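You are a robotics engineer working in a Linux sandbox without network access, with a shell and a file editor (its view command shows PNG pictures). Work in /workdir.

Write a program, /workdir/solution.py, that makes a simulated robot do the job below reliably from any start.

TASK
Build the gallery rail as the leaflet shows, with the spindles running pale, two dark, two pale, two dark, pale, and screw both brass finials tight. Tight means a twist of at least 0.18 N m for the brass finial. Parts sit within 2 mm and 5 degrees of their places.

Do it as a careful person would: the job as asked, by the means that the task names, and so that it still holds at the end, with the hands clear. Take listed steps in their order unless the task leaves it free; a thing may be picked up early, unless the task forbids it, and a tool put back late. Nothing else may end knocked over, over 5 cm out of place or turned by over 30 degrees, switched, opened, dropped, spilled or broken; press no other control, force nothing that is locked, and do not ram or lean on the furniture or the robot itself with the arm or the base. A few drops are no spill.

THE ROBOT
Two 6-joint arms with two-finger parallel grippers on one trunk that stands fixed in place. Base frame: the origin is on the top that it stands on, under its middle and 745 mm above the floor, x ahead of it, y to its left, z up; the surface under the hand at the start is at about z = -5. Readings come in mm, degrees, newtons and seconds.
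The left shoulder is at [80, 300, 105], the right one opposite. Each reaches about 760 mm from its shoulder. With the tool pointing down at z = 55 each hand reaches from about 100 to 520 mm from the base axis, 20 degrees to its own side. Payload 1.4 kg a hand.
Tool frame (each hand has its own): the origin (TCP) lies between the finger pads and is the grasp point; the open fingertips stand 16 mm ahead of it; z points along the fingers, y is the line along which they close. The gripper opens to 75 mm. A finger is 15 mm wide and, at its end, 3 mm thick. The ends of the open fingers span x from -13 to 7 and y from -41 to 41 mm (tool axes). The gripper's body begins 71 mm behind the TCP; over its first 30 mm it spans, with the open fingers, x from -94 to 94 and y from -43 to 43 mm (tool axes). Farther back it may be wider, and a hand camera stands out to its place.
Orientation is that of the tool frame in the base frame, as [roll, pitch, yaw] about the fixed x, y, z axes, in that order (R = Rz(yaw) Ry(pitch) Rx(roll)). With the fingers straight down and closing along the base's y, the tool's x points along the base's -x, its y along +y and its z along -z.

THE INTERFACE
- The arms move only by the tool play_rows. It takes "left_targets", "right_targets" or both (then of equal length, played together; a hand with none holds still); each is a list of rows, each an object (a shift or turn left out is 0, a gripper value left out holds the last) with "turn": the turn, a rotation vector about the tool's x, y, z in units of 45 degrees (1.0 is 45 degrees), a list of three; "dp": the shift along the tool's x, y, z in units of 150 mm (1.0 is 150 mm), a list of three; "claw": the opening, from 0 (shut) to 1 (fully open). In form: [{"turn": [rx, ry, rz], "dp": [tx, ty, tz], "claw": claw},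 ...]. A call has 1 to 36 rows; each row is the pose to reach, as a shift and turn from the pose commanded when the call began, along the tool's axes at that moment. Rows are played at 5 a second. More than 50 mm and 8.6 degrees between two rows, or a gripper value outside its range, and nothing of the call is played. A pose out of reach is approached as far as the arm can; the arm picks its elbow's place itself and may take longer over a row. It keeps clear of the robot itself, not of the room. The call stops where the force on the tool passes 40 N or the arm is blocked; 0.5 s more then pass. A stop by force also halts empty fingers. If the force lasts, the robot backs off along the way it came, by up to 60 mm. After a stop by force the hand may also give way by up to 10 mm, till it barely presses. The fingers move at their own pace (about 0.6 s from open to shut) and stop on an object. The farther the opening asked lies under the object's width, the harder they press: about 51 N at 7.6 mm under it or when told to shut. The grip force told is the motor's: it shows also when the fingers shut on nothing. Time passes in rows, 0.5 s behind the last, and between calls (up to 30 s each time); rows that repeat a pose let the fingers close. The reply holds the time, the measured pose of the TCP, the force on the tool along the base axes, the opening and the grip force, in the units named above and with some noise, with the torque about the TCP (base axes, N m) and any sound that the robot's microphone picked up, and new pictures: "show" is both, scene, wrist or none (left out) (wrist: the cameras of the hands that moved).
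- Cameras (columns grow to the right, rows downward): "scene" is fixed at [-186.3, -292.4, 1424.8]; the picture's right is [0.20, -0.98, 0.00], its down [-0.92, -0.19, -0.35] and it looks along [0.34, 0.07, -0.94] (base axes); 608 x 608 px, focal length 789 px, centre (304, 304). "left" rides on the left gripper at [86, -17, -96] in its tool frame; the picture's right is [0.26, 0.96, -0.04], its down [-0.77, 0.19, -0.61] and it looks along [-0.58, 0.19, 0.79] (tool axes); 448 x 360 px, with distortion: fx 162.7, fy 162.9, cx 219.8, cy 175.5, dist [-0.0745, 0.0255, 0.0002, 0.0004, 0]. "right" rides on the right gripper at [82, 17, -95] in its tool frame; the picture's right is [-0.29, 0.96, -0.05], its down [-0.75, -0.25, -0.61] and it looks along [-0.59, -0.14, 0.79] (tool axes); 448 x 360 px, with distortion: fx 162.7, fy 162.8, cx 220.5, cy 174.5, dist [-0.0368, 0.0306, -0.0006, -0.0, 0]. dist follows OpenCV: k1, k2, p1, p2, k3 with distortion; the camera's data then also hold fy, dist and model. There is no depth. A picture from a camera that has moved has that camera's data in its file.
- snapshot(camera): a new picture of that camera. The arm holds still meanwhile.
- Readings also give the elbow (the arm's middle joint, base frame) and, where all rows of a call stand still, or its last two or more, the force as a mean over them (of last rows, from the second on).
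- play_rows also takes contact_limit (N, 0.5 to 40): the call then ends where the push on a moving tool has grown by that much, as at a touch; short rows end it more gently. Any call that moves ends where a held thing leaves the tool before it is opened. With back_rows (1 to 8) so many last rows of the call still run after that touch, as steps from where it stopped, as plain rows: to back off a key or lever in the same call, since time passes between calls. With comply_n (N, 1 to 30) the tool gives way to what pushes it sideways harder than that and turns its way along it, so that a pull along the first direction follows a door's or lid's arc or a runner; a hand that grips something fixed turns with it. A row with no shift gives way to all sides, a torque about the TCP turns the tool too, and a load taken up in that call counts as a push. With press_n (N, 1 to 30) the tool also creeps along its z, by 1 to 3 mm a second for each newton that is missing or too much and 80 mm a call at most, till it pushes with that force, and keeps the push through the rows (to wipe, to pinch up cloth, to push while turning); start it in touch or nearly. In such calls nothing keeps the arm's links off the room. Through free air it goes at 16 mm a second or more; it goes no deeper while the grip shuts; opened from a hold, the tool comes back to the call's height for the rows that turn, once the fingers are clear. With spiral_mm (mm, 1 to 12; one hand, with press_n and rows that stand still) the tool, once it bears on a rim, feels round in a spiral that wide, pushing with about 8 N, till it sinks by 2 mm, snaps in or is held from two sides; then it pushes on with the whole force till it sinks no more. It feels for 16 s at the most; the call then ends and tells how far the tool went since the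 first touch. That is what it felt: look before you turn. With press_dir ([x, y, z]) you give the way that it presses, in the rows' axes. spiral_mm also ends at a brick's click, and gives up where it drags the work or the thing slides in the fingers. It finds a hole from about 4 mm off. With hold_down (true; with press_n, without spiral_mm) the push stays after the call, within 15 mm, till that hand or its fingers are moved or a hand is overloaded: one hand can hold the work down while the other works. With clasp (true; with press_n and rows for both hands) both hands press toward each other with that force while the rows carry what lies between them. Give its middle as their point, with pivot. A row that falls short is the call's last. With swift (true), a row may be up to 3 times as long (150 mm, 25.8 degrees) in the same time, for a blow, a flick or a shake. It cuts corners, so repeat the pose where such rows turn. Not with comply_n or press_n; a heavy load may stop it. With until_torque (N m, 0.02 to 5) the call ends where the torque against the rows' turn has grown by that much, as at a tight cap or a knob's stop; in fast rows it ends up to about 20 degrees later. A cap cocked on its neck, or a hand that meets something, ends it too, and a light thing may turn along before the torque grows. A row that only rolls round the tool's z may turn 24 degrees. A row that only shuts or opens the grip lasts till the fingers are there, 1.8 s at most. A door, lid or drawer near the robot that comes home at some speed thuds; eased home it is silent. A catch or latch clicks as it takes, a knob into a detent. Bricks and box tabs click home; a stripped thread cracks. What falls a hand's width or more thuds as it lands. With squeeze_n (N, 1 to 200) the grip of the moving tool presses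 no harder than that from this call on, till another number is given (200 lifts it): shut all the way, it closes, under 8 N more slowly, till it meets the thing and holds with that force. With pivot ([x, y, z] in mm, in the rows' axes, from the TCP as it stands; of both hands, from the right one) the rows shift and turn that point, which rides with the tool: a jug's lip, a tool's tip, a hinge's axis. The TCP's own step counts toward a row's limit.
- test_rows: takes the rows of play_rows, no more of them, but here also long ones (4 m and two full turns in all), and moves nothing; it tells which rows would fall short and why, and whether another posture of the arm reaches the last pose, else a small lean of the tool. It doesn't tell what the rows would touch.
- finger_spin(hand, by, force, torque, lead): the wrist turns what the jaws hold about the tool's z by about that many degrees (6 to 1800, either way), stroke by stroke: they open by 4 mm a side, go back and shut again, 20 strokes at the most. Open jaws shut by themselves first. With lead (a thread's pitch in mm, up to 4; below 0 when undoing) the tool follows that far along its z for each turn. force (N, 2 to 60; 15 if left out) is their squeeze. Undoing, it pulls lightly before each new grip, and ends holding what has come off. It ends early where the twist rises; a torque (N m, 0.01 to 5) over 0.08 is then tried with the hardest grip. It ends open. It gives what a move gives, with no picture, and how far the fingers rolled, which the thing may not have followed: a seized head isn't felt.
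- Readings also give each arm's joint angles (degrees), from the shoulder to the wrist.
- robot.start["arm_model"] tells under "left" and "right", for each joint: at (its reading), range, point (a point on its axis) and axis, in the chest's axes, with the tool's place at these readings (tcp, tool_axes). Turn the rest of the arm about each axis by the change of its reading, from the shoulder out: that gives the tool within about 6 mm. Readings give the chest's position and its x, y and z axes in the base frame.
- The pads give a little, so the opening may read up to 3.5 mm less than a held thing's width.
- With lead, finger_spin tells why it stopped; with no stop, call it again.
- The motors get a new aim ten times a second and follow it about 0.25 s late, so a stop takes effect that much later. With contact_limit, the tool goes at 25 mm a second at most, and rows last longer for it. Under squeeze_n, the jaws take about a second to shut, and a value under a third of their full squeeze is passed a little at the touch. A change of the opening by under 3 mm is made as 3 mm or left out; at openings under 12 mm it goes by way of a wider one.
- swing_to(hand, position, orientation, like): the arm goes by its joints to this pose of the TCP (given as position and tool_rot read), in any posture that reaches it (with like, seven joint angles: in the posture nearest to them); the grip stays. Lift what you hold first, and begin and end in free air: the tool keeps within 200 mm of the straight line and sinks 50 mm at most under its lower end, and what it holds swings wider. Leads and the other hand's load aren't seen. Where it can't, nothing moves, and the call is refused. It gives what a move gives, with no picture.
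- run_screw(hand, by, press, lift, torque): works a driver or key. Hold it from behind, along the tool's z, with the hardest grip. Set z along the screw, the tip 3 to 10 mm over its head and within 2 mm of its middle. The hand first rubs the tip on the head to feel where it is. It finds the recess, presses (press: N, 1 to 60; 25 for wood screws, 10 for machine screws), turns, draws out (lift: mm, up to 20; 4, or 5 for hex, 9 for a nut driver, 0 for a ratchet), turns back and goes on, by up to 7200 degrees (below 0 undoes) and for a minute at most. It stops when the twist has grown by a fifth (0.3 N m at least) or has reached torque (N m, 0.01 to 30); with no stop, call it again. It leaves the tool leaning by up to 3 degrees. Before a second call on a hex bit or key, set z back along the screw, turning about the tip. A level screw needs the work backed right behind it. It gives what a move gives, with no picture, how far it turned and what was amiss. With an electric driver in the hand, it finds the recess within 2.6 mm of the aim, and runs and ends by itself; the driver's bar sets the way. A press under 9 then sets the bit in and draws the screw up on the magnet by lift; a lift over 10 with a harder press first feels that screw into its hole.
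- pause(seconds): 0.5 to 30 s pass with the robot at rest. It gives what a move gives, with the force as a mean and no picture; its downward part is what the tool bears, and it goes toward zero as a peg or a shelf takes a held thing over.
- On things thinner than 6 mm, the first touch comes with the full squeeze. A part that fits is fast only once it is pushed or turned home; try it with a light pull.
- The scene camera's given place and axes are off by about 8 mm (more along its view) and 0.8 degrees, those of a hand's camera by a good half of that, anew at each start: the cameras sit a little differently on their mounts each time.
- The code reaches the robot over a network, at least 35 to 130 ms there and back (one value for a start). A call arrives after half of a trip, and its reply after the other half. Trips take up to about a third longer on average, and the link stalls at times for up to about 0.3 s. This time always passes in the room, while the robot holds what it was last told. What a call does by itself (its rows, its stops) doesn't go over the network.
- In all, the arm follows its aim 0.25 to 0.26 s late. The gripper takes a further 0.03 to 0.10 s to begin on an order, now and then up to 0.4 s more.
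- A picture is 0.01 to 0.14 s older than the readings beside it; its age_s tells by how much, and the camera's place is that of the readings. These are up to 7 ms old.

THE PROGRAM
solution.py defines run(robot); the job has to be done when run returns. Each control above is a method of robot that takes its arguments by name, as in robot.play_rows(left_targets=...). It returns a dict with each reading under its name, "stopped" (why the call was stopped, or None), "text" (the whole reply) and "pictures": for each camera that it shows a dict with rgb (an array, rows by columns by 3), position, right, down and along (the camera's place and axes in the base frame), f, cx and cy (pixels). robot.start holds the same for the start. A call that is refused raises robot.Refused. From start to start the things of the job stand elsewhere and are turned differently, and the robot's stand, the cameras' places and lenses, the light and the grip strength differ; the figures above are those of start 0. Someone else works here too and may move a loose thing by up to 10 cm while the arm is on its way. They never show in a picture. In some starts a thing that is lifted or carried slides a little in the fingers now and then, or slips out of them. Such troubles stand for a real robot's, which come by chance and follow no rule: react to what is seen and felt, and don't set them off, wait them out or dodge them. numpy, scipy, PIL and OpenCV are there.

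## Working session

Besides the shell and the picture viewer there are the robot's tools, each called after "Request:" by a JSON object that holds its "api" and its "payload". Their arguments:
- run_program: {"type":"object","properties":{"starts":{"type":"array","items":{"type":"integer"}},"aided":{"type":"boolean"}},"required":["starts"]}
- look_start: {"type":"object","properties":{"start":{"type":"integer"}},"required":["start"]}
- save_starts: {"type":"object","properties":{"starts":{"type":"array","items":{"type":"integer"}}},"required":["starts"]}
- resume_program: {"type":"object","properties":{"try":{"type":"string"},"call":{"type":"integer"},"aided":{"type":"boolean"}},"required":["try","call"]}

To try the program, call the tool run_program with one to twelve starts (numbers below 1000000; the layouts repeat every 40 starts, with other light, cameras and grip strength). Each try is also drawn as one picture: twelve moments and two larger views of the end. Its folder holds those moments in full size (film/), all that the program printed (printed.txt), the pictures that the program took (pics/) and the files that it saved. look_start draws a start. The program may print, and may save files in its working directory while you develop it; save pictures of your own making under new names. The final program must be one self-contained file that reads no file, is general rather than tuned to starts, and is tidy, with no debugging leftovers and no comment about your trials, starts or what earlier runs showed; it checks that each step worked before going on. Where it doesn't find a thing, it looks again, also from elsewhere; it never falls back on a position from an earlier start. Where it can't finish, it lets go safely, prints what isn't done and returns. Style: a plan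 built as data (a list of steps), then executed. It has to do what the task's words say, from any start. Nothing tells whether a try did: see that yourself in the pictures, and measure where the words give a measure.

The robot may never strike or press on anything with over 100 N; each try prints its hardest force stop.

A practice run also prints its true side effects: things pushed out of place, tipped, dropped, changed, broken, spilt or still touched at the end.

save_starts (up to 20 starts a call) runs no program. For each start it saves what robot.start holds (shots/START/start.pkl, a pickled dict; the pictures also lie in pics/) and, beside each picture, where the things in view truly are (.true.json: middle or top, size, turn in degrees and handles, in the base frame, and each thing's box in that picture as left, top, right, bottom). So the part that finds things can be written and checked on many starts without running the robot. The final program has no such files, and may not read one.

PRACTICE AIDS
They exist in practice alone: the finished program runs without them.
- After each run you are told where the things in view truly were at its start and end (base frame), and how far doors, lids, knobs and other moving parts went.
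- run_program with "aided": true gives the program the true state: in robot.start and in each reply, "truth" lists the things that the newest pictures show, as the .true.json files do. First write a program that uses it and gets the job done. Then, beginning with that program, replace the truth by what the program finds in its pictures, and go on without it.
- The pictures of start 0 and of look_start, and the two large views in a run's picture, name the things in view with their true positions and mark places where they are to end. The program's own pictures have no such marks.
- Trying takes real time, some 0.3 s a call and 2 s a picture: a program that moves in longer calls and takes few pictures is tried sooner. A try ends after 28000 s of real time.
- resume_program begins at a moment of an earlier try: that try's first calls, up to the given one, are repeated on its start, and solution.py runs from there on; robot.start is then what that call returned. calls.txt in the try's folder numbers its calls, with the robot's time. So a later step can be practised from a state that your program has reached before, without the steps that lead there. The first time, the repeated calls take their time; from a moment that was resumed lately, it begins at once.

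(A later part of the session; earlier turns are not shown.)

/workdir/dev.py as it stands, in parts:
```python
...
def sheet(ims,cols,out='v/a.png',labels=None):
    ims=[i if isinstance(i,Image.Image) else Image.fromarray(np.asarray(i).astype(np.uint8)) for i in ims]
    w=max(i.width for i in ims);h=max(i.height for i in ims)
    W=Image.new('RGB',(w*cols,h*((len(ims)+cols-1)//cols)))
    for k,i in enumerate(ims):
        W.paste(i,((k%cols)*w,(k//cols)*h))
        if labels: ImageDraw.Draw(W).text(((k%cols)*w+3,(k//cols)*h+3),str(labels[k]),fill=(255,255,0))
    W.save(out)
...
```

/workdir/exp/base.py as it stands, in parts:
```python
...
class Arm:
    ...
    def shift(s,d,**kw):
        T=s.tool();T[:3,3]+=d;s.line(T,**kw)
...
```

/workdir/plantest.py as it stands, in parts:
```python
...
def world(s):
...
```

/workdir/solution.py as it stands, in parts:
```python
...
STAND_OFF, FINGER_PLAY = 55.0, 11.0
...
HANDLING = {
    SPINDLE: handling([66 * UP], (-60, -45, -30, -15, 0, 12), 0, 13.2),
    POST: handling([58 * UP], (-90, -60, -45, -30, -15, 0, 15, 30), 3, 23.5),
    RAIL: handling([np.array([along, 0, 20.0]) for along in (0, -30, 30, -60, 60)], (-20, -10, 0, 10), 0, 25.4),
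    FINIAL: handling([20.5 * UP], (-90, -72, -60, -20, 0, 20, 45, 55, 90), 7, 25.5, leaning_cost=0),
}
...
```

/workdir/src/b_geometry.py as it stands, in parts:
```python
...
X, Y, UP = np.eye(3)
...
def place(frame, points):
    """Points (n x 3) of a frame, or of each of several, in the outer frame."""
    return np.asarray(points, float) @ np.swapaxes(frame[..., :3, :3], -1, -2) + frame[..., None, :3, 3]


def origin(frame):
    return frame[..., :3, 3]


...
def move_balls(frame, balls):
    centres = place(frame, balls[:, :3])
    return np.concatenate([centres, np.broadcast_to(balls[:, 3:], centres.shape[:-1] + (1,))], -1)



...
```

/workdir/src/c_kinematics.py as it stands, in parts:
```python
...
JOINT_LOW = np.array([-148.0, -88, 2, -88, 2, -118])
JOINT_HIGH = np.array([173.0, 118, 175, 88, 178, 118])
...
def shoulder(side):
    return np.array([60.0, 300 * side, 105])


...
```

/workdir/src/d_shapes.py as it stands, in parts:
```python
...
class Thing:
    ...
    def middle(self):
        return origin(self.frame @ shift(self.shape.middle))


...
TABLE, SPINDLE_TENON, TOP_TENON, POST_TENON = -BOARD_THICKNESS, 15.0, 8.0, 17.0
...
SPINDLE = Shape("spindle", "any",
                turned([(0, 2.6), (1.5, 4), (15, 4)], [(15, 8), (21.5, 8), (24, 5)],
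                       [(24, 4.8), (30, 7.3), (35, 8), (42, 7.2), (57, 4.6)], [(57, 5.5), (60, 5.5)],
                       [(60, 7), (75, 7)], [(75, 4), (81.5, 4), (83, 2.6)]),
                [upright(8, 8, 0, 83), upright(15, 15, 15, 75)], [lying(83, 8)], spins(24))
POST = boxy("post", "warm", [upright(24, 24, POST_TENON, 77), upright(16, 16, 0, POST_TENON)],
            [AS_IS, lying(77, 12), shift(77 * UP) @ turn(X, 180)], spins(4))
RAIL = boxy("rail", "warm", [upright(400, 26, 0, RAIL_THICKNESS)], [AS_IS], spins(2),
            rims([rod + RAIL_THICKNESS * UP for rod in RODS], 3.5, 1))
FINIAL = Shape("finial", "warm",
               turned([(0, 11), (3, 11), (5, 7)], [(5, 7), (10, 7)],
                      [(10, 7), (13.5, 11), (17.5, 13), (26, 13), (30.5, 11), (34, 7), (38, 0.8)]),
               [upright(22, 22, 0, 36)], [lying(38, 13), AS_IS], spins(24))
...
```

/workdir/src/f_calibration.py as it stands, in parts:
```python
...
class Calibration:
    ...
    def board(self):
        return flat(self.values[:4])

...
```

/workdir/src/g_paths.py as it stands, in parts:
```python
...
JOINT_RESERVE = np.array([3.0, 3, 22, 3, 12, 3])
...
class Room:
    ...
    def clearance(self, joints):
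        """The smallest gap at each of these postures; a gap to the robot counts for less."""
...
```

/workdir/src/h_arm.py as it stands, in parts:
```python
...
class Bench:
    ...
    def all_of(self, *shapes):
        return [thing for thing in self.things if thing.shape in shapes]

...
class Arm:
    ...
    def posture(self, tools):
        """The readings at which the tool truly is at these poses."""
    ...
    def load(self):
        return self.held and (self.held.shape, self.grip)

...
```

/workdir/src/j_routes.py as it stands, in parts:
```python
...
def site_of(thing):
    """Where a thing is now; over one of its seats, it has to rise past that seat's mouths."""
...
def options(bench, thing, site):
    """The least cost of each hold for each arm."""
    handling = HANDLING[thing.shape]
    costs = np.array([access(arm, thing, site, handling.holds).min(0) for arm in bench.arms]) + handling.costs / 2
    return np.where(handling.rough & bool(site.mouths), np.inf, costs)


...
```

View /workdir/start0/pics/000_scene.png

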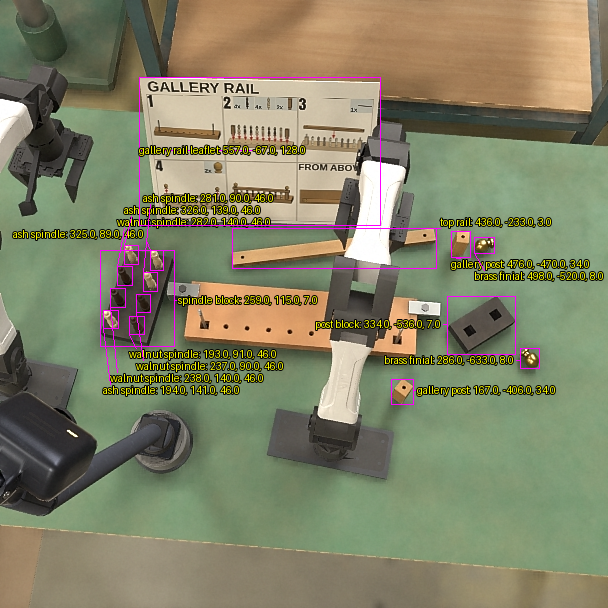

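```bash
cd /workdir && for f in x1 x4 x5 x6 x8 x9; do echo "#### $f"; cat exp/$f.py; done; cat dev.py replay.py rv.py
```

```text
#### x1
def run(robot):
    bench = Bench(robot)
    survey(bench)
    save_state(bench, 'survey')
    for k in (7, 6, 5, 4, 3, 2, 1, 0):
        thing = max([t for t in bench.all_of(SPINDLE) if not t.label], key=lambda t: t.frame[0, 3])
        start, site = Site(thing.frame, 27), Site(shift(HOLES[k] - 15 * UP), 27)
        arm, hold, _ = route(bench, thing, start, site)
        take(arm, thing, start, hold)
        goal = hover(arm, site)
        sight_held(arm, arm.look())
        for attempt in range(6):
            target = shift(20 * UP) @ goal
            for _ in range(4):
                arm.line(target @ inverse(arm.grip), 0.25)
                sight_held(arm, arm.look())
                trace('aim', *where(arm, goal))
                if norm((origin(arm.tool() @ arm.grip) - origin(goal))[:2]) < 0.7: break
            stopped = arm.sink(origin(arm.tool() @ arm.grip)[2] + 15 + 2, 9)
            force = arm.reading('contact_force')
            sight_held(arm, arm.look())
            trace('SUNK', stopped and stopped[:20], force, *where(arm, goal), tru(bench, 'spindle', origin(goal)))
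            if origin(arm.tool() @ arm.grip)[2] < -4: break
        stopped = arm.sink(origin(arm.tool() @ arm.grip)[2] + 15 + 8, 14)
        force = arm.reading('contact_force')
        sight_held(arm, arm.look())
        trace('PUSHED', stopped and stopped[:20], force, *where(arm, goal), tru(bench, 'spindle', origin(goal)))
        let_go(arm); thing.label = 'in'
        arm.look()
        trace('released', tru(bench, 'spindle', origin(goal)))
        save_state(bench, 'spindle')
#### x4
def run(robot):
    bench, _ = load_state(robot, '/workdir/runs/014_start9/state_270.pkl')
    for k in (1, 0):
        thing = min([t for t in bench.all_of(POST) if not t.label], key=lambda t: -t.frame[0, 3])
        start, site = Site(thing.frame, 25), Site(shift(RODS[k] - 17 * UP), 116)
        arm, hold, to = route(bench, thing, start, site)
        trace('hold', hold, to is site)
        if to is not site: break
        take(arm, thing, start, hold)
        goal = hover(arm, site)
        sight_held(arm, arm.look())
        for attempt in range(6):
            target = shift(109 * UP) @ goal
            for _ in range(4):
                arm.line(target @ inverse(arm.grip), 0.25)
                sight_held(arm, arm.look())
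                trace('aim', *where(arm, goal), tru(bench, 'post', origin(goal)))
                if norm((origin(arm.tool() @ arm.grip) - origin(goal))[:2]) < 0.7: break
            stopped = arm.sink(20, 9)
            force = arm.reading('contact_force')
            sight_held(arm, arm.look())
            trace('SUNK', stopped and stopped[:20], force, *where(arm, goal), tru(bench, 'post', origin(goal)))
            if origin(arm.tool() @ arm.grip)[2] < 81: break
        for z in (40, 4, -22):
            stopped = arm.sink(origin(arm.tool() @ arm.grip)[2] - z, 12, 20)
            force = arm.reading('contact_force')
            sight_held(arm, arm.look())
            trace('PUSHED', stopped and stopped[:20], force, *where(arm, goal), tru(bench, 'post', origin(goal)))
        let_go(arm); thing.label = 'in'
        arm.look()
        trace('released', tru(bench, 'post', origin(goal)))
        save_state(bench, 'post')
#### x5
def ends(arm, goal):
    f = arm.tool() @ arm.grip
    return 'ends', (place(f, RODS) - place(goal, RODS)).ravel(), 'roll', rotation_vector(f @ inverse(goal))[0]
def spot(arm, targets):
    opts = []
    for target in targets:
        for d in ((150, 230), (230, 400)):
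            postures, eyes = viewpoints(arm, target, d, 40, arm.bench.all_of(ROD), alone=False)
            ways = unit(eyes - target)
            merit = -norm(eyes - target) / 100 - 3 * np.abs(ways[:, 0]) - 2 * np.abs(ways[:, 2] - 0.6) - 0.5 * ways[:, 1]
            opts += list(zip(merit, postures, eyes - target))
    m, p, e = max(opts, key=lambda o: o[0]); trace('spot', m, p, e, len(opts))
    arm.travel(p, FULL_OPENING, alone=False); arm.look()
def both(arm, prior, reaches=(4, 3, 2, 2)):
    views = [arm.look(), arm.other.look(False)]
    tool = arm.tool(views[0].joints)
    r = best_fit(views, RAIL, tool, prior, [], arm.first_grip)
    trace('both', [v.anchored for v in views], r.matched, r.share, difference(tool, r.frame))
    arm.grip = inverse(tool) @ r.frame @ arm.first_grip
def run(robot):
    bench, goal = load_state(robot, '/workdir/runs/016_start9/state_334.pkl')
    arm = bench.arms[1]; thing = arm.held
    spot(arm.other, [r + 90 * UP for r in RODS])
    both(arm, looseness((.8, 2, 1), (10, 1.5, 3)), (8, 6, 4, 3, 2, 2)); arm.first_grip = arm.grip
    P = looseness((.8, 2, 1), (2, 1.5, 2))
    for attempt in range(6):
        target = shift(32 * UP) @ goal
        for _ in range(6):
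            arm.line(target @ inverse(arm.grip), 0.25)
            both(arm, P)
            trace('aim', *ends(arm, goal), tru(bench, 'top rail', origin(goal)))
            if norm((place(arm.tool() @ arm.grip, RODS) - place(goal, RODS))[:, :2]).max() < 0.9: break
        stopped = arm.sink(origin(arm.tool() @ arm.grip)[2] - 72, 9)
        force = arm.reading('contact_force'), arm.reading('torque')
        both(arm, P, (6, 4, 3, 2, 2))
        trace('SUNK', stopped and stopped[:20], force, *ends(arm, goal), tru(bench, 'top rail', origin(goal)))
        if place(arm.tool() @ arm.grip, RODS)[:, 2].max() < 83: break
    else: return
    for z in (50, 50):
        stopped = arm.sink(origin(arm.tool() @ arm.grip)[2] - z, 14, 10)
        force = arm.reading('contact_force'), arm.reading('torque')
        both(arm, P, (6, 4, 3, 2, 2))
        trace('PUSHED', stopped and stopped[:20], force, *ends(arm, goal), tru(bench, 'top rail', origin(goal)))
    save_state(bench, 'rail pushed', goal)
    let_go(arm); thing.label = 'in'
    arm.look()
    trace('released', tru(bench, 'top rail', origin(goal)))
    save_state(bench, 'rail')
#### x6
def run(robot):
    bench, _ = load_state(robot, '/workdir/runs/019_start9/state_368.pkl')
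    thing = max(bench.all_of(FINIAL), key=lambda t: t.frame[0, 3])
    start, site = Site(thing.frame, 25), Site(shift(RODS[1] + 85 * UP), 25)
    arm, hold, to = route(bench, thing, start, site)
    if to is not site: return
    take(arm, thing, start, hold)
    goal = hover(arm, to)
    sight_held(arm, arm.look())
    target = shift(7 * UP) @ goal
    for _ in range(4):
        arm.line(target @ inverse(arm.grip), 0.25)
        sight_held(arm, arm.look())
        trace('aim', *where(arm, goal), tru(bench, 'finial', origin(goal)))
        if norm((origin(arm.tool() @ arm.grip) - origin(goal))[:2]) < 0.7: break
    save_state(bench, 'over rod', (goal, arm.name))
    stopped = arm.sink(18, 8)
    force = arm.reading('contact_force')
    sight_held(arm, arm.look())
    trace('SUNK', stopped and stopped[:20], force, *where(arm, goal), tru(bench, 'finial', origin(goal)))
    save_state(bench, 'on rod', (goal, arm.name))
    let_go(arm); thing.label = 'on'
    arm.look()
    trace('released', origin(thing.frame), tru(bench, 'finial', origin(goal)))
    save_state(bench, 'released', (goal, arm.name))
#### x8
def run(robot):
    bench, tool = load_state(robot, '/workdir/runs/023_start9/state_398.pkl')
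    arm = bench.arms[1]; goal = shift(RODS[1] + 80 * UP)
    z = 82.5; hold = inverse(shift(RODS[1] + z * UP)) @ tool
    ang = np.arange(95, -106, -5.)
    def poses(a): return arm.posture(shift(RODS[1] + z * UP) @ turn(UP, a) @ hold)
    trace(poses(ang[[0, -1]]))
    def now(): return heading(arm.tool() @ inverse(hold))
    def info(tag, st):
        r = bench.reply; b = brief(r, arm); e = origin(arm.tool()) - origin(shift(RODS[1] + z * UP) @ hold); arm.look(False)
        trace(tag, st and st[:90], 'at', now(), e, b.pop('right_contact_force'), b.pop('right_torque'), b.pop('right_gripper_width'), {k: v for k, v in b.items() if k not in ('stopped', 'right_mean force')}, tru(bench, 'finial', origin(goal))[0][2], tru(bench, 'finial', origin(goal))[2])
    for k in range(16):
        arm.follow(poses(np.linspace(now(), ang[0], 40)), opening=40)
        info('back', None)
        arm.fingers(0); a0 = now()
        st = arm.follow(poses(ang), until_torque=0.15)
        z -= (a0 - now()) / 360
        info('turn', st)
        if st and z < 76.8: break
        arm.fingers(40)
    save_state(bench, 'snug', (z, hold))
    for tq in (0.1, 0.15, 0.2, 0.25, 0.3, 0.4, 0.5, 0.6, 0.8, 1.0, 1.3):
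        arm.fingers(40); arm.follow(poses(np.linspace(now(), 40, 40)), opening=40); info('back', None); arm.fingers(0)
        st = arm.follow(poses(np.linspace(now(), now() - 60, 20)), 0.25, until_torque=tq)
        info(f'tq {tq}', st)
    arm.fingers(40)
#### x9
def run(robot):
    bench, _ = load_state(robot, '/workdir/runs/022_start9/state_392.pkl')
    arm = bench.arms[1]; F = shift(RODS[1] + 82 * UP); out = []
    for lean, at in ((-56, (45, 8, -35)), (-56, (52, 10, -48)), (-45, (45, 8, -35))):
        tools = F @ FINIAL.twins @ shift(17 * UP) @ TOOL_DOWN @ turn(Y, lean) @ shift(-np.array(at))
        P = arm.posture(tools); P = P[in_range(P, 3)]; P = P[arm.room(75).clearance(arm.true(P)) > 12]
        for p in P[[0, len(P) // 2, -1]]:
            arm.travel(p, 75); v = arm.look(); out.append((v.picture, v.frame, v.anchored))
    pickle.dump(out, open('close.pkl', 'wb'))
from PIL import Image,ImageDraw
import numpy as np,pickle
np.set_printoptions(suppress=True,linewidth=200,precision=2)
def sheet(ims,cols,out='v/a.png',labels=None):
    ims=[i if isinstance(i,Image.Image) else Image.fromarray(np.asarray(i).astype(np.uint8)) for i in ims]
    w=max(i.width for i in ims);h=max(i.height for i in ims)
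    W=Image.new('RGB',(w*cols,h*((len(ims)+cols-1)//cols)))
    for k,i in enumerate(ims):
        W.paste(i,((k%cols)*w,(k//cols)*h))
        if labels: ImageDraw.Draw(W).text(((k%cols)*w+3,(k//cols)*h+3),str(labels[k]),fill=(255,255,0))
    W.save(out)
def zoom(rgb,box,s,gamma=1):
    a=(255*(np.asarray(rgb)/255.)**gamma).astype(np.uint8)
    i=Image.fromarray(a).crop(box);return i.resize((int(i.width*s),int(i.height*s)),Image.BICUBIC)
def load(*fs):
    g={}
    for f in fs: exec(open(f).read(),g)
    return g
def rect(c,F,ur,vr,s,step=20,gamma=.6):
    """picture on the plane z=0 of frame F; u to the right, v up"""
    u=np.arange(ur[0],ur[1],1/s);v=np.arange(vr[1],vr[0],-1/s);U,V=np.meshgrid(u,v)
    P=np.stack([U,V,0*U],-1)@F[:3,:3].T+F[:3,3]
    import cv2
    m=c.proj(P).astype(np.float32)
    o=cv2.remap(c.rgb,m[...,0],m[...,1],cv2.INTER_CUBIC)
    im=Image.fromarray((255*(o/255.)**gamma).astype(np.uint8));d=ImageDraw.Draw(im)
    for a in range(int(np.ceil(ur[0]/step))*step,int(ur[1]),step):
        d.text(((a-ur[0])*s+2,0),str(a),fill=(255,255,0))
        for b in range(int(np.ceil(vr[0]/step))*step,int(vr[1]),step):
            x,y=(a-ur[0])*s,(vr[1]-b)*s;d.ellipse([x-1.2,y-1.2,x+1.2,y+1.2],fill=(255,0,0) if a and b else (0,255,255))
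    for b in range(int(np.ceil(vr[0]/step))*step,int(vr[1]),step): d.text((0,(vr[1]-b)*s-5),str(b),fill=(255,255,0))
    return im
import glob as _g
def mods(upto='z'):
    import types,sys
    m=types.ModuleType('sol');sys.modules['sol']=m
    for f in sorted(_g.glob('/workdir/src/[a-z]_*.py')):
        if f.split('/')[-1][0]<=upto: exec(compile(open(f).read(),f,'exec'),m.__dict__)
    return m.__dict__
def overlay(view,items,s=2,crop=None,gamma=.8,others=()):
    """items: (shape, frame)"""
    import sys;G=sys.modules['sol'].__dict__
    a=np.clip(view.rgb,0,255).copy();a[view.blind>0]=a[view.blind>0]*.7+[0,0,40]
    im=Image.fromarray((255*(a/255.)**gamma).astype(np.uint8))
    if crop is not None:
        c=view.project(np.array(crop[0],float));box=(int(c[0]-crop[1]),int(c[1]-crop[1]),int(c[0]-crop[1])+2*crop[1],int(c[1]-crop[1])+2*crop[1]);im=im.crop(box);o=np.array(box[:2])
    else: o=np.zeros(2)
    im=im.resize((int(im.width*s),int(im.height*s)),Image.BICUBIC);d=ImageDraw.Draw(im)
    for k,(sh,F) in enumerate(items):
        p,n=view.outline(sh,F)
        if sh.marks: p=np.vstack([p,view.rims(sh,F)[0]])
        P=G['place'](F,p);hid=view.hidden(P,others)
        for (x,y),h in zip((view.project(P)-o+.5)*s,hid): d.rectangle([x-.6,y-.6,x+.6,y+.6],fill=(90,90,255) if h else (255,0,255))
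    return im
"""replay(run_dir) runs solution.py against the recorded replies"""
import os,sys,types,pickle,glob
os.environ['REPLAY']='1'
class End(BaseException): pass
class Fake:
    class Refused(Exception): pass
    def __init__(s,D,first=0,last=None): s.start=D['start'];s.log=D['log'][:last];s.i=first
    def __getattr__(s,name):
        def call(**kw):
            if s.i>=len(s.log): raise End()
            n,k,r=s.log[s.i];s.i+=1
            if n!=name: print('DIVERGED',s.i,n,name);raise End()
            if isinstance(r,str): raise s.Refused(r)
            return r
        return call
def module():
    m=types.ModuleType('sol');sys.modules['sol']=m
    exec(compile(open('/workdir/solution.py').read(),'/workdir/solution.py','exec'),m.__dict__);return m.__dict__
def log(run): return pickle.load(open(glob.glob(f'/workdir/runs/{run}/log.pkl' if 'start' in str(run) else f'/workdir/runs/{int(run):03d}_*/log.pkl')[0],'rb'))
def replay(run,G=None,first=0,last=None):
    G=G or module()
    try: G['run'](Fake(log(run),first,last))
    except End: pass
    return G
if __name__=='__main__': replay(sys.argv[1])
"""rv.py run first last [scale] [half] [shape] [view index]: draw the recorded fits between those calls"""
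from dev import *
import replay,sys
globals().update({k:v for k,v in mods().items() if k!='__name__'})
def views_of(f):
    out=[]
    for p,F,b,c in f['views']:
        v=View(p,F);v.blind=np.unpackbits(b)[:v.blind.size].reshape(v.blind.shape);out.append(v)
    return out
def others_of(f): return [Thing(globals()[n],F) for n,F in f['others'] if n]
def refit(f,**k):
    a=dict(views=views_of(f),shape=globals()[f['shape']],guess=f['guess'],prior=f['prior'],others=others_of(f),reaches=f['reaches'],stance=f['stance']);a.update(k);return fit(**a)
if __name__=='__main__':
    A=sys.argv+['']*8
    run,a,b=A[1],int(A[2]),int(A[3]);s=float(A[4] or 3);half=int(A[5] or 70)
    ims=[];lab=[]
    for f in replay.log(run)['fits']:
        if a<=f['call']<=b and f['shape'] and (f['shape']==A[6] if A[6] else f['shape']!='BOARD_TOP'):
            sh=globals()[f['shape']];F=f['frame']@f['stance'];c=place(F,[sh.middle])[0]
            ims.append(overlay(views_of(f)[int(A[7] or -1)],[(sh,F),(BOARD_TOP,AS_IS)],s,(c,half) if half else None,others=others_of(f)));lab.append(f"{f['call']} {sh.name} {f['matched']} {f['share']:.2f}")
    n=int(1500//ims[0].width);rows=max(1,int(1000//ims[0].height));k=max(1,-(-len(ims)//(rows*n)));sheet(ims[::k],min(n,len(ims)),labels=lab[::k])
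```

```bash
cd /workdir && ls runs; ls runs/025*; df -h . | tail -1; du -sh runs; ls shots/0 shots/0/pics; python - <<'E'
import pickle,numpy as np
DB=pickle.load(open('db.pkl','rb'))
for s in range(40):
    d=DB[s]
    print(s,np.round(d['board']),[ (t['name'][:3]+t['name'].split()[-1][:1],*np.round(t['centre'][:2]).astype(int).tolist(),int(t['tilt'])) for t in d['things'] if t['name'] in('gallery post','brass finial')])
E
```

```text
004_start9
005_start9
006_start9
007_start9
008_start14
008_start2
008_start22
008_start31
008_start7
008_start9
009_start2
009_start31
009_start7
009_start9
010_start31
011_start9
012_start9
013_start26
013_start9
014_start9
015_start9
016_start9
017_start9
018_start9
019_start9
020_start9
021_start9
022_start9
023_start9
024_start9
025_start9
calls.txt
close.pkl
film
film.png
log.pkl
pics
printed.txt
solution.py
trace.txt
/dev/vda        252G  2.0G   80G   3% /
371M	runs
shots/0:
pics
start.pkl

shots/0/pics:
000_left.json
000_left.png
000_left.true.json
000_right.json
000_right.png
000_right.true.json
000_scene.json
000_scene.png
000_scene.true.json
0 [ 247. -206.   23.  -83.] [('galp', 167, -406, 0), ('galp', 476, -470, 0), ('braf', 286, -633, 90), ('braf', 498, -520, 90)]
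1 [ 230. -159.   26. -100.] [('galp', 414, -493, 0), ('galp', 129, -190, 0), ('braf', 166, -475, 90)]
2 [ 408. -253.   20.  -45.] [('galp', 361, -380, 0), ('galp', 413, -548, 0), ('braf', 696, -602, 90), ('braf', 494, -411, 90)]
3 [ 395. -262.   27.  -51.] [('galp', 583, -653, 0), ('galp', 469, -619, 0), ('braf', 330, -303, 90), ('braf', 334, -536, 90)]
4 [280.   1.  27. -76.] [('galp', 286, -288, 0), ('galp', 363, -390, 0), ('braf', 477, -471, 90), ('braf', 587, -260, 90)]
5 [ 260. -254.   28.  -99.] [('galp', 90, -469, 0), ('braf', 147, -612, 90), ('braf', 201, -350, 90)]
6 [ 346. -117.   24.  -83.] [('galp', 207, -174, 0), ('galp', 321, -448, 0), ('braf', 265, -370, 90)]
7 [ 289. -133.   24.  -95.] [('galp', 460, -487, 90), ('galp', 231, -380, 0), ('braf', 109, -465, 90), ('braf', 216, -243, 90)]
8 [ 362.  179.   18. -101.] [('galp', 262, 118, 0), ('galp', 124, -2, 0), ('braf', 454, -81, 90), ('braf', 505, -118, 90)]
9 [327. -82.  23. -91.] [('galp', 278, -424, 0), ('galp', 432, -207, 0), ('braf', 295, -523, 90), ('braf', 282, -363, 90)]
10 [ 348. -216.   22.  -78.] [('galp', 432, -655, 0), ('galp', 417, -558, 0), ('braf', 482, -675, 90), ('braf', 264, -435, 90)]
11 [329.  -1.  27. -79.] [('galp', 296, -84, 0), ('galp', 359, -245, 0), ('braf', 593, -135, 90)]
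12 [ 292. -206.   27.  -92.] [('galp', 182, -288, 0), ('galp', 239, -700, 0), ('braf', 253, -489, 90), ('braf', 124, -605, 90)]
13 [ 368. -165.   21.  -78.] [('galp', 545, -394, 0), ('galp', 329, -520, 0), ('braf', 628, -430, 90), ('braf', 359, -341, 90)]
14 [310. 292.  24. -93.] [('galp', 255, 187, 0), ('galp', 502, 24, 0), ('braf', 177, 287, 90), ('braf', 146, 152, 90)]
15 [258. -29.  19. -75.] [('galp', 403, 106, 0), ('galp', 554, -343, 0), ('braf', 486, -192, 90), ('braf', 339, -350, 90)]
16 [ 332. -256.   22.  -84.] [('galp', 534, -490, 0), ('galp', 365, -592, 0), ('braf', 290, -263, 90), ('braf', 341, -536, 90)]
17 [268. 201.  23. -77.] [('galp', 294, -266, 0), ('galp', 380, -247, 0), ('braf', 339, -142, 90), ('braf', 166, -13, 90)]
18 [309. 151.  26. -90.] [('galp', 381, -288, 0), ('galp', 469, -108, 0), ('braf', 507, 5, 90), ('braf', 421, -312, 90)]
19 [ 337. -127.   25.  -88.] [('galp', 352, -486, 0), ('galp', 229, -446, 0), ('braf', 457, -268, 90), ('braf', 464, -377, 90)]
20 [280. -74.  24. -91.] [('galp', 51, -128, 90), ('galp', 252, -534, 0), ('braf', 164, -139, 90), ('braf', 441, -343, 90)]
21 [ 282.   55.   24. -103.] [('galp', 141, 3, 0), ('galp', 175, -195, 0), ('braf', 144, -228, 90), ('braf', 162, -87, 90)]
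22 [ 276. -227.   24.  -87.] [('galp', 240, -563, 0), ('galp', 263, -666, 0), ('braf', 289, -597, 90), ('braf', 196, -415, 90)]
23 [325. -35.  25. -86.] [('galp', 455, -234, 0), ('galp', 302, -409, 0), ('braf', 364, -295, 90), ('braf', 265, -207, 90)]
24 [ 296. -244.   20.  -96.] [('galp', 220, -728, 0), ('galp', 288, -499, 0), ('braf', 178, -303, 90), ('braf', 151, -447, 90)]
25 [341. -94.  19. -85.] [('galp', 398, -397, 0), ('galp', 343, -410, 0), ('braf', 294, -65, 90), ('braf', 185, -130, 90)]
26 [337. -55.  22. -79.] [('galp', 177, -74, 0), ('galp', 393, -281, 0), ('braf', 344, -320, 90), ('braf', 636, -315, 90)]
27 [ 254. -290.   24. -100.] [('galp', -23, -597, 0), ('galp', 135, -664, 0), ('braf', 199, -204, 90), ('braf', 162, -530, 90)]
28 [318. 259.  23. -95.] [('galp', 199, 181, 0), ('galp', 155, -19, 0), ('braf', 243, -184, 90), ('braf', 166, 33, 90)]
29 [327. -21.  27. -98.] [('galp', 289, -290, 0), ('galp', 207, -447, 0), ('braf', 194, -310, 90), ('braf', 191, -233, 90)]
30 [ 354. -168.   21.  -79.] [('galp', 271, -95, 0), ('galp', 300, -475, 0), ('braf', 460, -642, 90), ('braf', 303, -323, 90)]
31 [ 355. -175.   22.  -49.] [('galp', 419, -478, 0), ('galp', 409, -313, 0), ('braf', 376, -538, 90), ('braf', 715, -312, 90)]
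32 [ 277. -206.   19.  -96.] [('galp', 90, -464, 0), ('galp', 252, -561, 0), ('braf', 140, -238, 90), ('braf', 204, -357, 90)]
33 [305. -85.  25. -97.] [('galp', 266, -448, 0), ('galp', 402, -579, 0), ('braf', 246, -73, 90), ('braf', 434, -433, 90)]
34 [352. -94.  20. -77.] [('galp', 423, -361, 0), ('braf', 197, -349, 90), ('braf', 286, -327, 90)]
35 [351. 211.  28. -95.] [('galp', 360, -60, 0), ('galp', 344, -163, 0), ('braf', 131, 102, 90), ('braf', 268, -309, 90)]
36 [345. -96.  26. -78.] [('galp', 425, -338, 0), ('galp', 339, -333, 0), ('braf', 367, -386, 90), ('braf', 499, -162, 90)]
37 [ 344. -255.   27.  -57.] [('galp', 639, -653, 0), ('galp', 337, -561, 0), ('braf', 295, -392, 90), ('braf', 500, -674, 90)]
38 [ 293. -119.   20.  -95.] [('galp', 472, -386, 0), ('galp', 220, -189, 0), ('braf', 309, -364, 90), ('braf', 141, -466, 90)]
39 [ 317. -215.   28.  -92.] [('galp', 496, -591, 0), ('galp', 248, -734, 0), ('braf', 235, -515, 90), ('braf', 229, -632, 90)]
```

```bash
cd /workdir && cat > t6.py <<'E'
from plantest import *
def why(b,t,site,lim=15):
    H=HANDLING[t.shape]
    for arm in b.arms:
        tools=site.frame@t.shape.twins[:,None]@H.holds
        st=[tools,tools@shift(-STAND_OFF*UP),shift(site.rise*UP)@tools];P=arm.posture(np.array(st))
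        viol=np.maximum(JOINT_LOW+JOINT_RESERVE+2-P,P-JOINT_HIGH+np.minimum(JOINT_RESERVE,12)+2)
        room=arm.room(H.width+11,without=[t])
        hands=move_balls(tools,room.carried);low=(hands[...,2]-hands[...,3]).min(-1)-TABLE
        for h in range(len(H.holds)):
            v=viol[:,:,h].max((0,2))+1000*(tools[:,h,2,2]>-.25)+1000*(low[:,h]<-3);k=v.argmin()
            if v[k]<lim:
                s_,j=np.unravel_index(viol[:,k,h].argmax(),(3,6))
                print('  ',arm.name,h,'viol %.0f st%d J%d'%(v[k],s_,j+1),P[0,k,h].round(),room.clearance(P[:,k,h]).round(1))
def drawing(b,s=.5):
    im=Image.new('RGB',(int(1600*s),int(950*s)),'white');d=ImageDraw.Draw(im);B=b.calibration.board()
    px=lambda p:((800-p[1])*s,(850-p[0])*s)
    for t in b.things:
        for pc in t.shape.pieces:
            q=np.array([px(p) for p in place(B@t.frame,pc)],np.float32);d.polygon([tuple(x) for x in cv2.convexHull(q)[:,0]],outline='red' if t.shape is FINIAL else 'black')
    for sd in (1,-1): x,y=px(shoulder(sd));d.ellipse([x-20,y-20,x+20,y+20],outline='blue')
    x,y=px((0,0));d.ellipse([x-25,y-25,x+25,y+25],outline='blue')
    return im
if __name__=='__main__':
  ims=[]
  for s in map(int,sys.argv[1:]):
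    b=world(s);ims.append(drawing(b,.4))
    for shape in (POST,SPINDLE,RAIL):
        for t,seat in zip(sorted(b.all_of(shape),key=lambda t:t.frame[0,3]),SEATS[shape]):
            if shape is POST and not np.isfinite(options(b,t,seat).min()): print(s,'post seat',place(b.calibration.board(),[origin(seat.frame)]));why(b,t,seat)
            t.frame=seat.frame
    for t in b.all_of(FINIAL):
        if not np.isfinite(options(b,t,site_of(t)).min()):
            print(s,'finial',t.middle().round(),place(b.calibration.board(),[t.middle()]).round(),(b.calibration.board()@t.frame)[:3,2]);why(b,t,site_of(t))
  sheet(ims,3,labels=sys.argv[1:])
E
python t6.py 1 17 2 5 11 14 16 26 29 31 32 38
```

```text
1 post seat [[ 199.71 -336.33    9.  ]]
   left 7 viol -9 st2 J3 [ 72.  49.  66.   5.  66. -14.] [ 2.  24.8 39.5]
   left 17 viol -13 st2 J3 [77. 49. 67.  3. 88. -1.] [13.3 27.3 23.7]
   right 1 viol -5 st0 J3 [-22. -73. 156.  52.  81.  -9.] [-71.4 -64.2  -6.9]
   right 2 viol -9 st2 J4 [-17. -52. 148.  54.  86.  -6.] [-71.  -49.3   4.7]
   right 3 viol 0 st2 J4 [-15. -34. 140.  59.  89.  -5.] [-38.5 -22.9   9.1]
   right 4 viol 9 st2 J4 [-13. -18. 132.  66.  90.  -4.] [-22.7  -5.5   7.7]
   right 5 viol 14 st2 J4 [ 18. -21. 138.  70. 103. -62.] [12.1 12.7 69.4]
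   right 18 viol -7 st0 J3 [  0. -62. 154.  52. 109.  24.] [-33.8 -21.3  20.2]
   right 19 viol -8 st1 J4 [-36. -58. 152.  54.  62. -39.] [-46.5 -28.1   9.7]
17 post seat [[227.17 376.4    6.  ]]
   left 0 viol 5 st0 J3 [-46. -78. 166.  36.  62. -18.] [-31.7 -61.6 -25.9]
   left 1 viol -5 st0 J3 [-35. -58. 156.  38.  75. -16.] [-48.8 -69.8   7.3]
   left 2 viol -14 st2 J4 [-28. -40. 146.  45.  82. -13.] [-49.8 -31.2  20.8]
   left 3 viol -4 st2 J4 [-25. -24. 135.  53.  87. -11.] [-19.5  -4.1  24.4]
   left 4 viol 7 st2 J4 [-22.  -8. 125.  63.  90.  -9.] [ 3.9 13.5 20.1]
   left 5 viol 9 st2 J4 [  2. -15. 135.  64. 105. -74.] [11.8 12.4 95.1]
   left 6 viol 11 st2 J4 [ 12.  -7. 135.  65. 117. -61.] [12.1 17.1 84.8]
   left 7 viol 4 st0 J3 [-51. -81. 165.  39.  57. -20.] [-35.  -63.5 -27.9]
   left 12 viol 13 st2 J4 [ 22.  13. 134.  67. 129. -43.] [-6.4 25.8 64.6]
   left 16 viol -1 st0 J3 [-63. -52. 160.  40.  35. -54.] [ 3.6 -8.1 -4.7]
   left 17 viol 6 st0 J3 [ -8. -79. 167.  34. 112.  13.] [-15.6 -49.4 -16.5]
   left 18 viol -11 st0 J3 [-42. -43. 150.  43.  61. -41.] [-16.1 -15.4  31.5]
   left 19 viol -7 st0 J3 [-19. -52. 154.  38.  99.  11.] [-31.9 -41.3  22.3]
2 finial [451. -42. -15.] [[ 696. -602.    5.]] [-0.99  0.1   0.  ]
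2 finial [173. -50. -15.] [[ 494. -411.    5.]] [ 0.73 -0.68  0.  ]
   right 7 viol -45 st1 J3 [ -8.  21. 113.   7. 113.  27.] [-9.5 -1.3 -5.2]
   right 8 viol -45 st1 J4 [-19.  29.  96.  30.  85.  28.] [ 0.8 27.2 12.9]
   right 9 viol -11 st1 J4 [-22.  47.  64.  62.  76.  22.] [ 1.3 27.1 13.4]
   right 13 viol -50 st1 J3 [ -7.  23. 109.  12. 110.   4.] [-17.5  -5.1 -11.7]
   right 14 viol -47 st1 J3 [-10.  21. 112.  12. 112.  51.] [-13.4 -24.4 -14.3]
5 finial [103. -44. -15.] [[ 201. -350.   13.]] [-0.98 -0.17  0.  ]
   right 0 viol -4 st0 J6 [-62. -26. 155.  61.  70. 109.] [-27.  -21.8 -32.5]
   right 1 viol -1 st0 J3 [-76. -25. 160.  58.  61.  94.] [-20.2 -30.9 -37.3]
   right 5 viol -5 st0 J3 [-60. -32. 156.  51.  45. -62.] [-11.6 -13.5 -20.9]
   right 6 viol -9 st0 J3 [-48. -29. 152.  50.  55. -52.] [-14.7  -7.6 -25.6]
   right 9 viol 11 st0 J6 [-45. -20. 147.  65.  81. 124.] [-16.9   0.  -15.1]
   right 10 viol -16 st0 J3 [-36. -20. 145.  52.  67. -43.] [-18.7  -2.8 -16.6]
   right 11 viol -17 st1 J4 [-13. -14. 141.  53.  90. -23.] [-27.  -12.7 -13.4]
   right 12 viol -10 st1 J4 [  1.   5. 132.  60. 107.  -3.] [-26.1 -12.5 -16. ]
   right 15 viol 0 st0 J3 [-52. -50. 161.  44.  57. -29.] [-57.8 -49.1 -60.1]
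   right 16 viol -5 st0 J3 [-56. -35. 156.  54.  47. -84.] [ -2.4 -13.1  -5. ]
11 finial [181. 234. -15.] [[ 593. -135.   12.]] [-0.91  0.41  0.  ]
   right 5 viol -52 st1 J5 [ 21.  38.  87.  13. 110.  43.] [-1.9  5.3  0.8]
   right 6 viol -44 st2 J3 [ 18.  43.  74.  29. 101.  43.] [ 0.  10.2  4.2]
   right 10 viol -17 st2 J3 [14. 54. 50. 52. 90. 41.] [ 3.8 17.4  9.9]
   right 15 viol -40 st2 J3 [ 23.  45.  71.  35. 120.  65.] [-11.1  -3.5  -2.4]
   right 16 viol -56 st1 J3 [18. 34. 97. -1. 97. 24.] [-8.4 13.2  7.8]
14 finial [  12. -133.  -15.] [[177. 287.   9.]] [0.88 0.47 0.  ]
   left 0 viol -12 st1 J4 [-20.  -5. 141.  57.  73.   4.] [-20.3 -15.7 -18.1]
   left 1 viol -8 st1 J4 [-20.   9. 134.  63.  73.   0.] [-25.2 -16.8 -12.6]
   left 7 viol -2 st1 J4 [ 54. -31. 157.  61. 135.  80.] [-20.1 -30.5 -24.1]
   left 8 viol -11 st0 J3 [ 26. -27. 150.  56. 115.  51.] [-0.9  3.8  1.6]
   left 9 viol -14 st0 J3 [ -3. -21. 147.  54.  90.  25.] [-5.8 12.2  5.1]
   left 11 viol 3 st0 J6 [  35.  -25.  151.   67.   97. -116.] [-35.  -17.3 -34. ]
   left 12 viol -3 st0 J3 [ 62. -27. 158.  64. 110. -90.] [-32.6 -30.8 -45.1]
   left 13 viol 12 st1 J6 [ 51. -35. 157.  65. 133. 102.] [-20.8 -27.7 -28. ]
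   left 14 viol 1 st0 J3 [ 48. -52. 162.  56. 128.  46.] [-30.  -41.2 -34.6]
   right 7 viol -35 st2 J3 [ 83.  50.  65.  26. 117.  52.] [-10.  -9. -11.]
   right 12 viol 10 st0 J6 [  85.   53.   60.   43.   99. -123.] [-25.   -8.5 -22.2]
   right 13 viol -51 st2 J3 [ 81.  44.  80.   7. 105.  32.] [ 2.7 17.9  3.9]
16 finial [  3. -42. -15.] [[ 290. -263.    7.]] [-0.1  -0.99  0.  ]
   left 7 viol -39 st2 J3 [ 67.  49.  69.  17.  81. -31.] [-10.5  -0.5  -4.7]
   left 13 viol -32 st2 J3 [67. 52. 62. 22. 84. -7.] [-11.9   0.5  -4.5]
   left 14 viol -20 st2 J3 [ 65.  56.  52.  36.  69. -50.] [-22.3 -12.6 -17.7]
   right 0 viol -23 st1 J4 [-14.  -1. 136.  47.  74.  82.] [-12.3  -0.2  -6.7]
   right 1 viol -22 st1 J4 [-22.   5. 136.  46.  63.  73.] [-8.7  3.4 -4.1]
   right 5 viol -5 st1 J4 [-12.  13. 123.  64.  49. -98.] [-15.1 -16.  -20.2]
   right 6 viol -16 st1 J6 [ -5.  -4. 135.  48.  58. -89.] [-13.5   0.4  -7.2]
   right 7 viol 13 st1 J6 [ 22.  24. 110.  81. 121. 122.] [-17.5 -10.6 -17.6]
   right 8 viol -2 st1 J4 [ 10.  13. 117.  69. 105. 106.] [-15.9 -13.4 -17.9]
   right 9 viol -19 st0 J6 [ -2.  -4. 135.  49.  90.  94.] [-17.   -2.4  -7.8]
   right 10 viol -23 st1 J4 [  6.  -5. 134.  47.  72. -78.] [-18.7  -3.5 -12.2]
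   right 11 viol -22 st1 J4 [ 18.   0. 130.  49.  90. -66.] [-17.  -10.3  -8.7]
   right 12 viol -26 st1 J4 [ 34.   4. 134.  44. 115. -47.] [-19.6 -13.7 -15.9]
   right 13 viol -3 st1 J4 [ 24.  14. 120.  67. 125. 101.] [-18.9 -17.1 -15.8]
   right 15 viol -20 st1 J4 [-12.   1. 133.  47.  50. -71.] [-17.4  -6.3 -14.3]
   right 16 viol 14 st1 J6 [ -10.   23.  113.   79.   52. -121.] [-19.  -15.  -17.5]
26 finial [310. 247. -15.] [[ 636. -315.    7.]] [ 0.59 -0.81  0.  ]
   right 7 viol -44 st1 J5 [  3.  45.  74.  23. 118.  54.] [-21.   -3.4  -6.7]
   right 8 viol -6 st2 J3 [-3. 60. 41. 54. 96. 52.] [ 4.  26.3 23.2]
   right 11 viol 14 st1 J6 [  -1.   59.   42.   66.   81. -126.] [-10.7  11.9  -1. ]
   right 12 viol 7 st0 J6 [   5.   48.   70.   38.  100. -120.] [-15.9  -6.1  -9.7]
   right 13 viol -56 st1 J5 [  1.  40.  88.   4. 107.  33.] [ 4.  12.3  8.4]
   right 14 viol -16 st2 J3 [  4.  57.  49.  52. 125.  77.] [-12.1 -20.4  -7.4]
29 finial [305. -91. -15.] [[ 194. -310.   12.]] [0.99 0.14 0.  ]
   right 0 viol -10 st1 J4 [  1.   2. 132.  61.  92.  -7.] [-18.8  -4.9 -14.8]
   right 1 viol -4 st1 J4 [  2.  15. 125.  68.  93.  -6.] [-2.9  8.2 -6.3]
   right 7 viol 2 st0 J3 [-47. -52. 163.  50.  48. -42.] [-54.4 -42.2 -58.4]
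   right 8 viol -10 st0 J3 [-25. -31. 151.  49.  67. -28.] [-59.5 -36.9 -59.2]
   right 9 viol -17 st1 J4 [ -1. -16. 142.  53.  90.  -9.] [-49.4 -29.2 -34.9]
   right 12 viol 6 st0 J6 [-55. -44. 163.  65.  65. 119.] [-43.9 -64.1 -61. ]
   right 13 viol -3 st0 J3 [-53. -30. 158.  57.  40. -78.] [-11.5 -25.9 -13.7]
   right 14 viol 4 st0 J3 [-29. -68. 165.  48.  69.  -5.] [-47.  -50.6 -54.5]
31 finial [340. 181. -15.] [[ 715. -312.    7.]] [-0.66 -0.75  0.  ]
   right 1 viol 10 st0 J6 [ -9.  70.  32.  50.  74. 123.] [ 3.1 35.9 24.1]
32 finial [  46. -133.  -15.] [[ 140. -238.    4.]] [-0.97  0.24  0.  ]
   left 0 viol -9 st0 J6 [  90.   46.   72.   43.  102. -104.] [-7.8 10.5 -7.8]
   left 1 viol -12 st0 J6 [  94.   47.   76.   37.  115. -101.] [-11.5   5.7 -10.9]
   left 5 viol -34 st1 J5 [ 90.  43.  77.  32. 128.  72.] [-7.8  5.4 -5.2]
   left 6 viol -38 st1 J4 [ 86.  44.  72.  39. 116.  70.] [-1.6 10.1 -1. ]
   left 9 viol -4 st1 J6 [  85.   48.   63.   53.   85. -109.] [-3.9 11.8  0.2]
   left 10 viol -29 st1 J4 [ 81.  49.  62.  48. 101.  67.] [ 3.5 15.8  7.2]
   left 11 viol -2 st2 J3 [75. 61. 39. 66. 83. 62.] [ 4.4 25.8 19.1]
   left 15 viol -41 st1 J5 [ 88.  36.  94.   7. 120.  48.] [ 4.1 26.1  8.5]
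   left 16 viol -7 st1 J4 [ 90.  57.  49.  65. 129.  98.] [-33.2 -17.6 -34.9]
   right 0 viol -6 st1 J4 [ 90. -20. 154.  64. 102. -76.] [-23.2 -13.8 -27.1]
   right 1 viol -6 st0 J3 [104. -10. 155.  61. 108. -62.] [-20.8 -14.3 -29.4]
   right 5 viol 6 st1 J6 [ 88. -17. 153.  69. 129. 105.] [-22.5 -15.6 -29.4]
   right 6 viol -3 st1 J4 [ 74. -24. 152.  65. 123.  87.] [-22.1 -14.4 -24.3]
   right 8 viol 11 st1 J6 [  44.  -15.  146.   72.   81. -121.] [-22.    1.7 -15.9]
   right 9 viol -4 st1 J4 [ 69. -24. 151.  67.  92. -97.] [-24.1 -10.7 -23.4]
   right 10 viol -7 st1 J4 [ 55. -25. 150.  61. 112.  68.] [-15.4  -5.7 -14.1]
   right 11 viol -10 st1 J4 [ 36. -15. 146.  60. 100.  51.] [ 0.1 10.3  1.5]
   right 12 viol -12 st1 J4 [  0.  -8. 148.  57.  71.   9.] [-17.6 -20.5 -16.2]
   right 16 viol 0 st1 J4 [ 89. -36. 158.  65. 129.  80.] [-34.6 -42.9 -40.3]
32 finial [158. -58. -15.] [[ 204. -357.    4.]] [1.   0.03 0.  ]
   right 0 viol -13 st1 J4 [ -3.   6. 132.  57. 106.  -1.] [-29.6 -12.1 -16.5]
   right 1 viol -6 st1 J4 [ -4.  18. 124.  65. 106.   2.] [-19.7 -15.7 -21.2]
   right 7 viol -0 st0 J3 [-58. -36. 161.  41.  46. -49.] [-26.9 -15.6 -26.8]
   right 8 viol -13 st0 J3 [-38. -20. 148.  46.  66. -36.] [-26.4 -16.1 -30.2]
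   right 9 viol -20 st1 J4 [-16. -10. 140.  49.  90. -18.] [-28.7 -11.7 -16.4]
   right 12 viol 2 st0 J6 [-64. -29. 160.  54.  66. 115.] [-21.2 -34.9 -35. ]
   right 13 viol -8 st0 J3 [-62. -17. 153.  51.  40. -82.] [-8.2  6.9  6.7]
   right 14 viol 4 st0 J3 [-47. -52. 165.  37.  62. -16.] [-54.5 -66.2 -61.6]
38 finial [243.  36. -15.] [[ 309. -364.    5.]] [-0.9   0.44  0.  ]
   right 5 viol -5 st0 J3 [  4. -19. 156.   8. 120.  14.] [-22.9 -14.8 -19.6]
   right 6 viol -16 st0 J3 [  0. -12. 145.  21. 116.  16.] [-12.9 -11.7 -10.5]
   right 10 viol -29 st0 J3 [ -4.  -0. 132.  36. 110.  18.] [-12.6   5.4  -1.4]
   right 11 viol -23 st1 J4 [-25.  11. 120.  48.  75.   1.] [-13.9  17.8  -0.2]
   right 12 viol -3 st1 J4 [-24.  30. 101.  69.  75.  -3.] [-17.3  10.8   0.5]
   right 15 viol -7 st0 J3 [ -0. -20. 154.  12. 119.  37.] [-12.7 -13.1  -8.8]
   right 16 viol -4 st0 J3 [ -5. -24. 157.   8. 101.  -9.] [-19.6 -14.8 -13.6]
```

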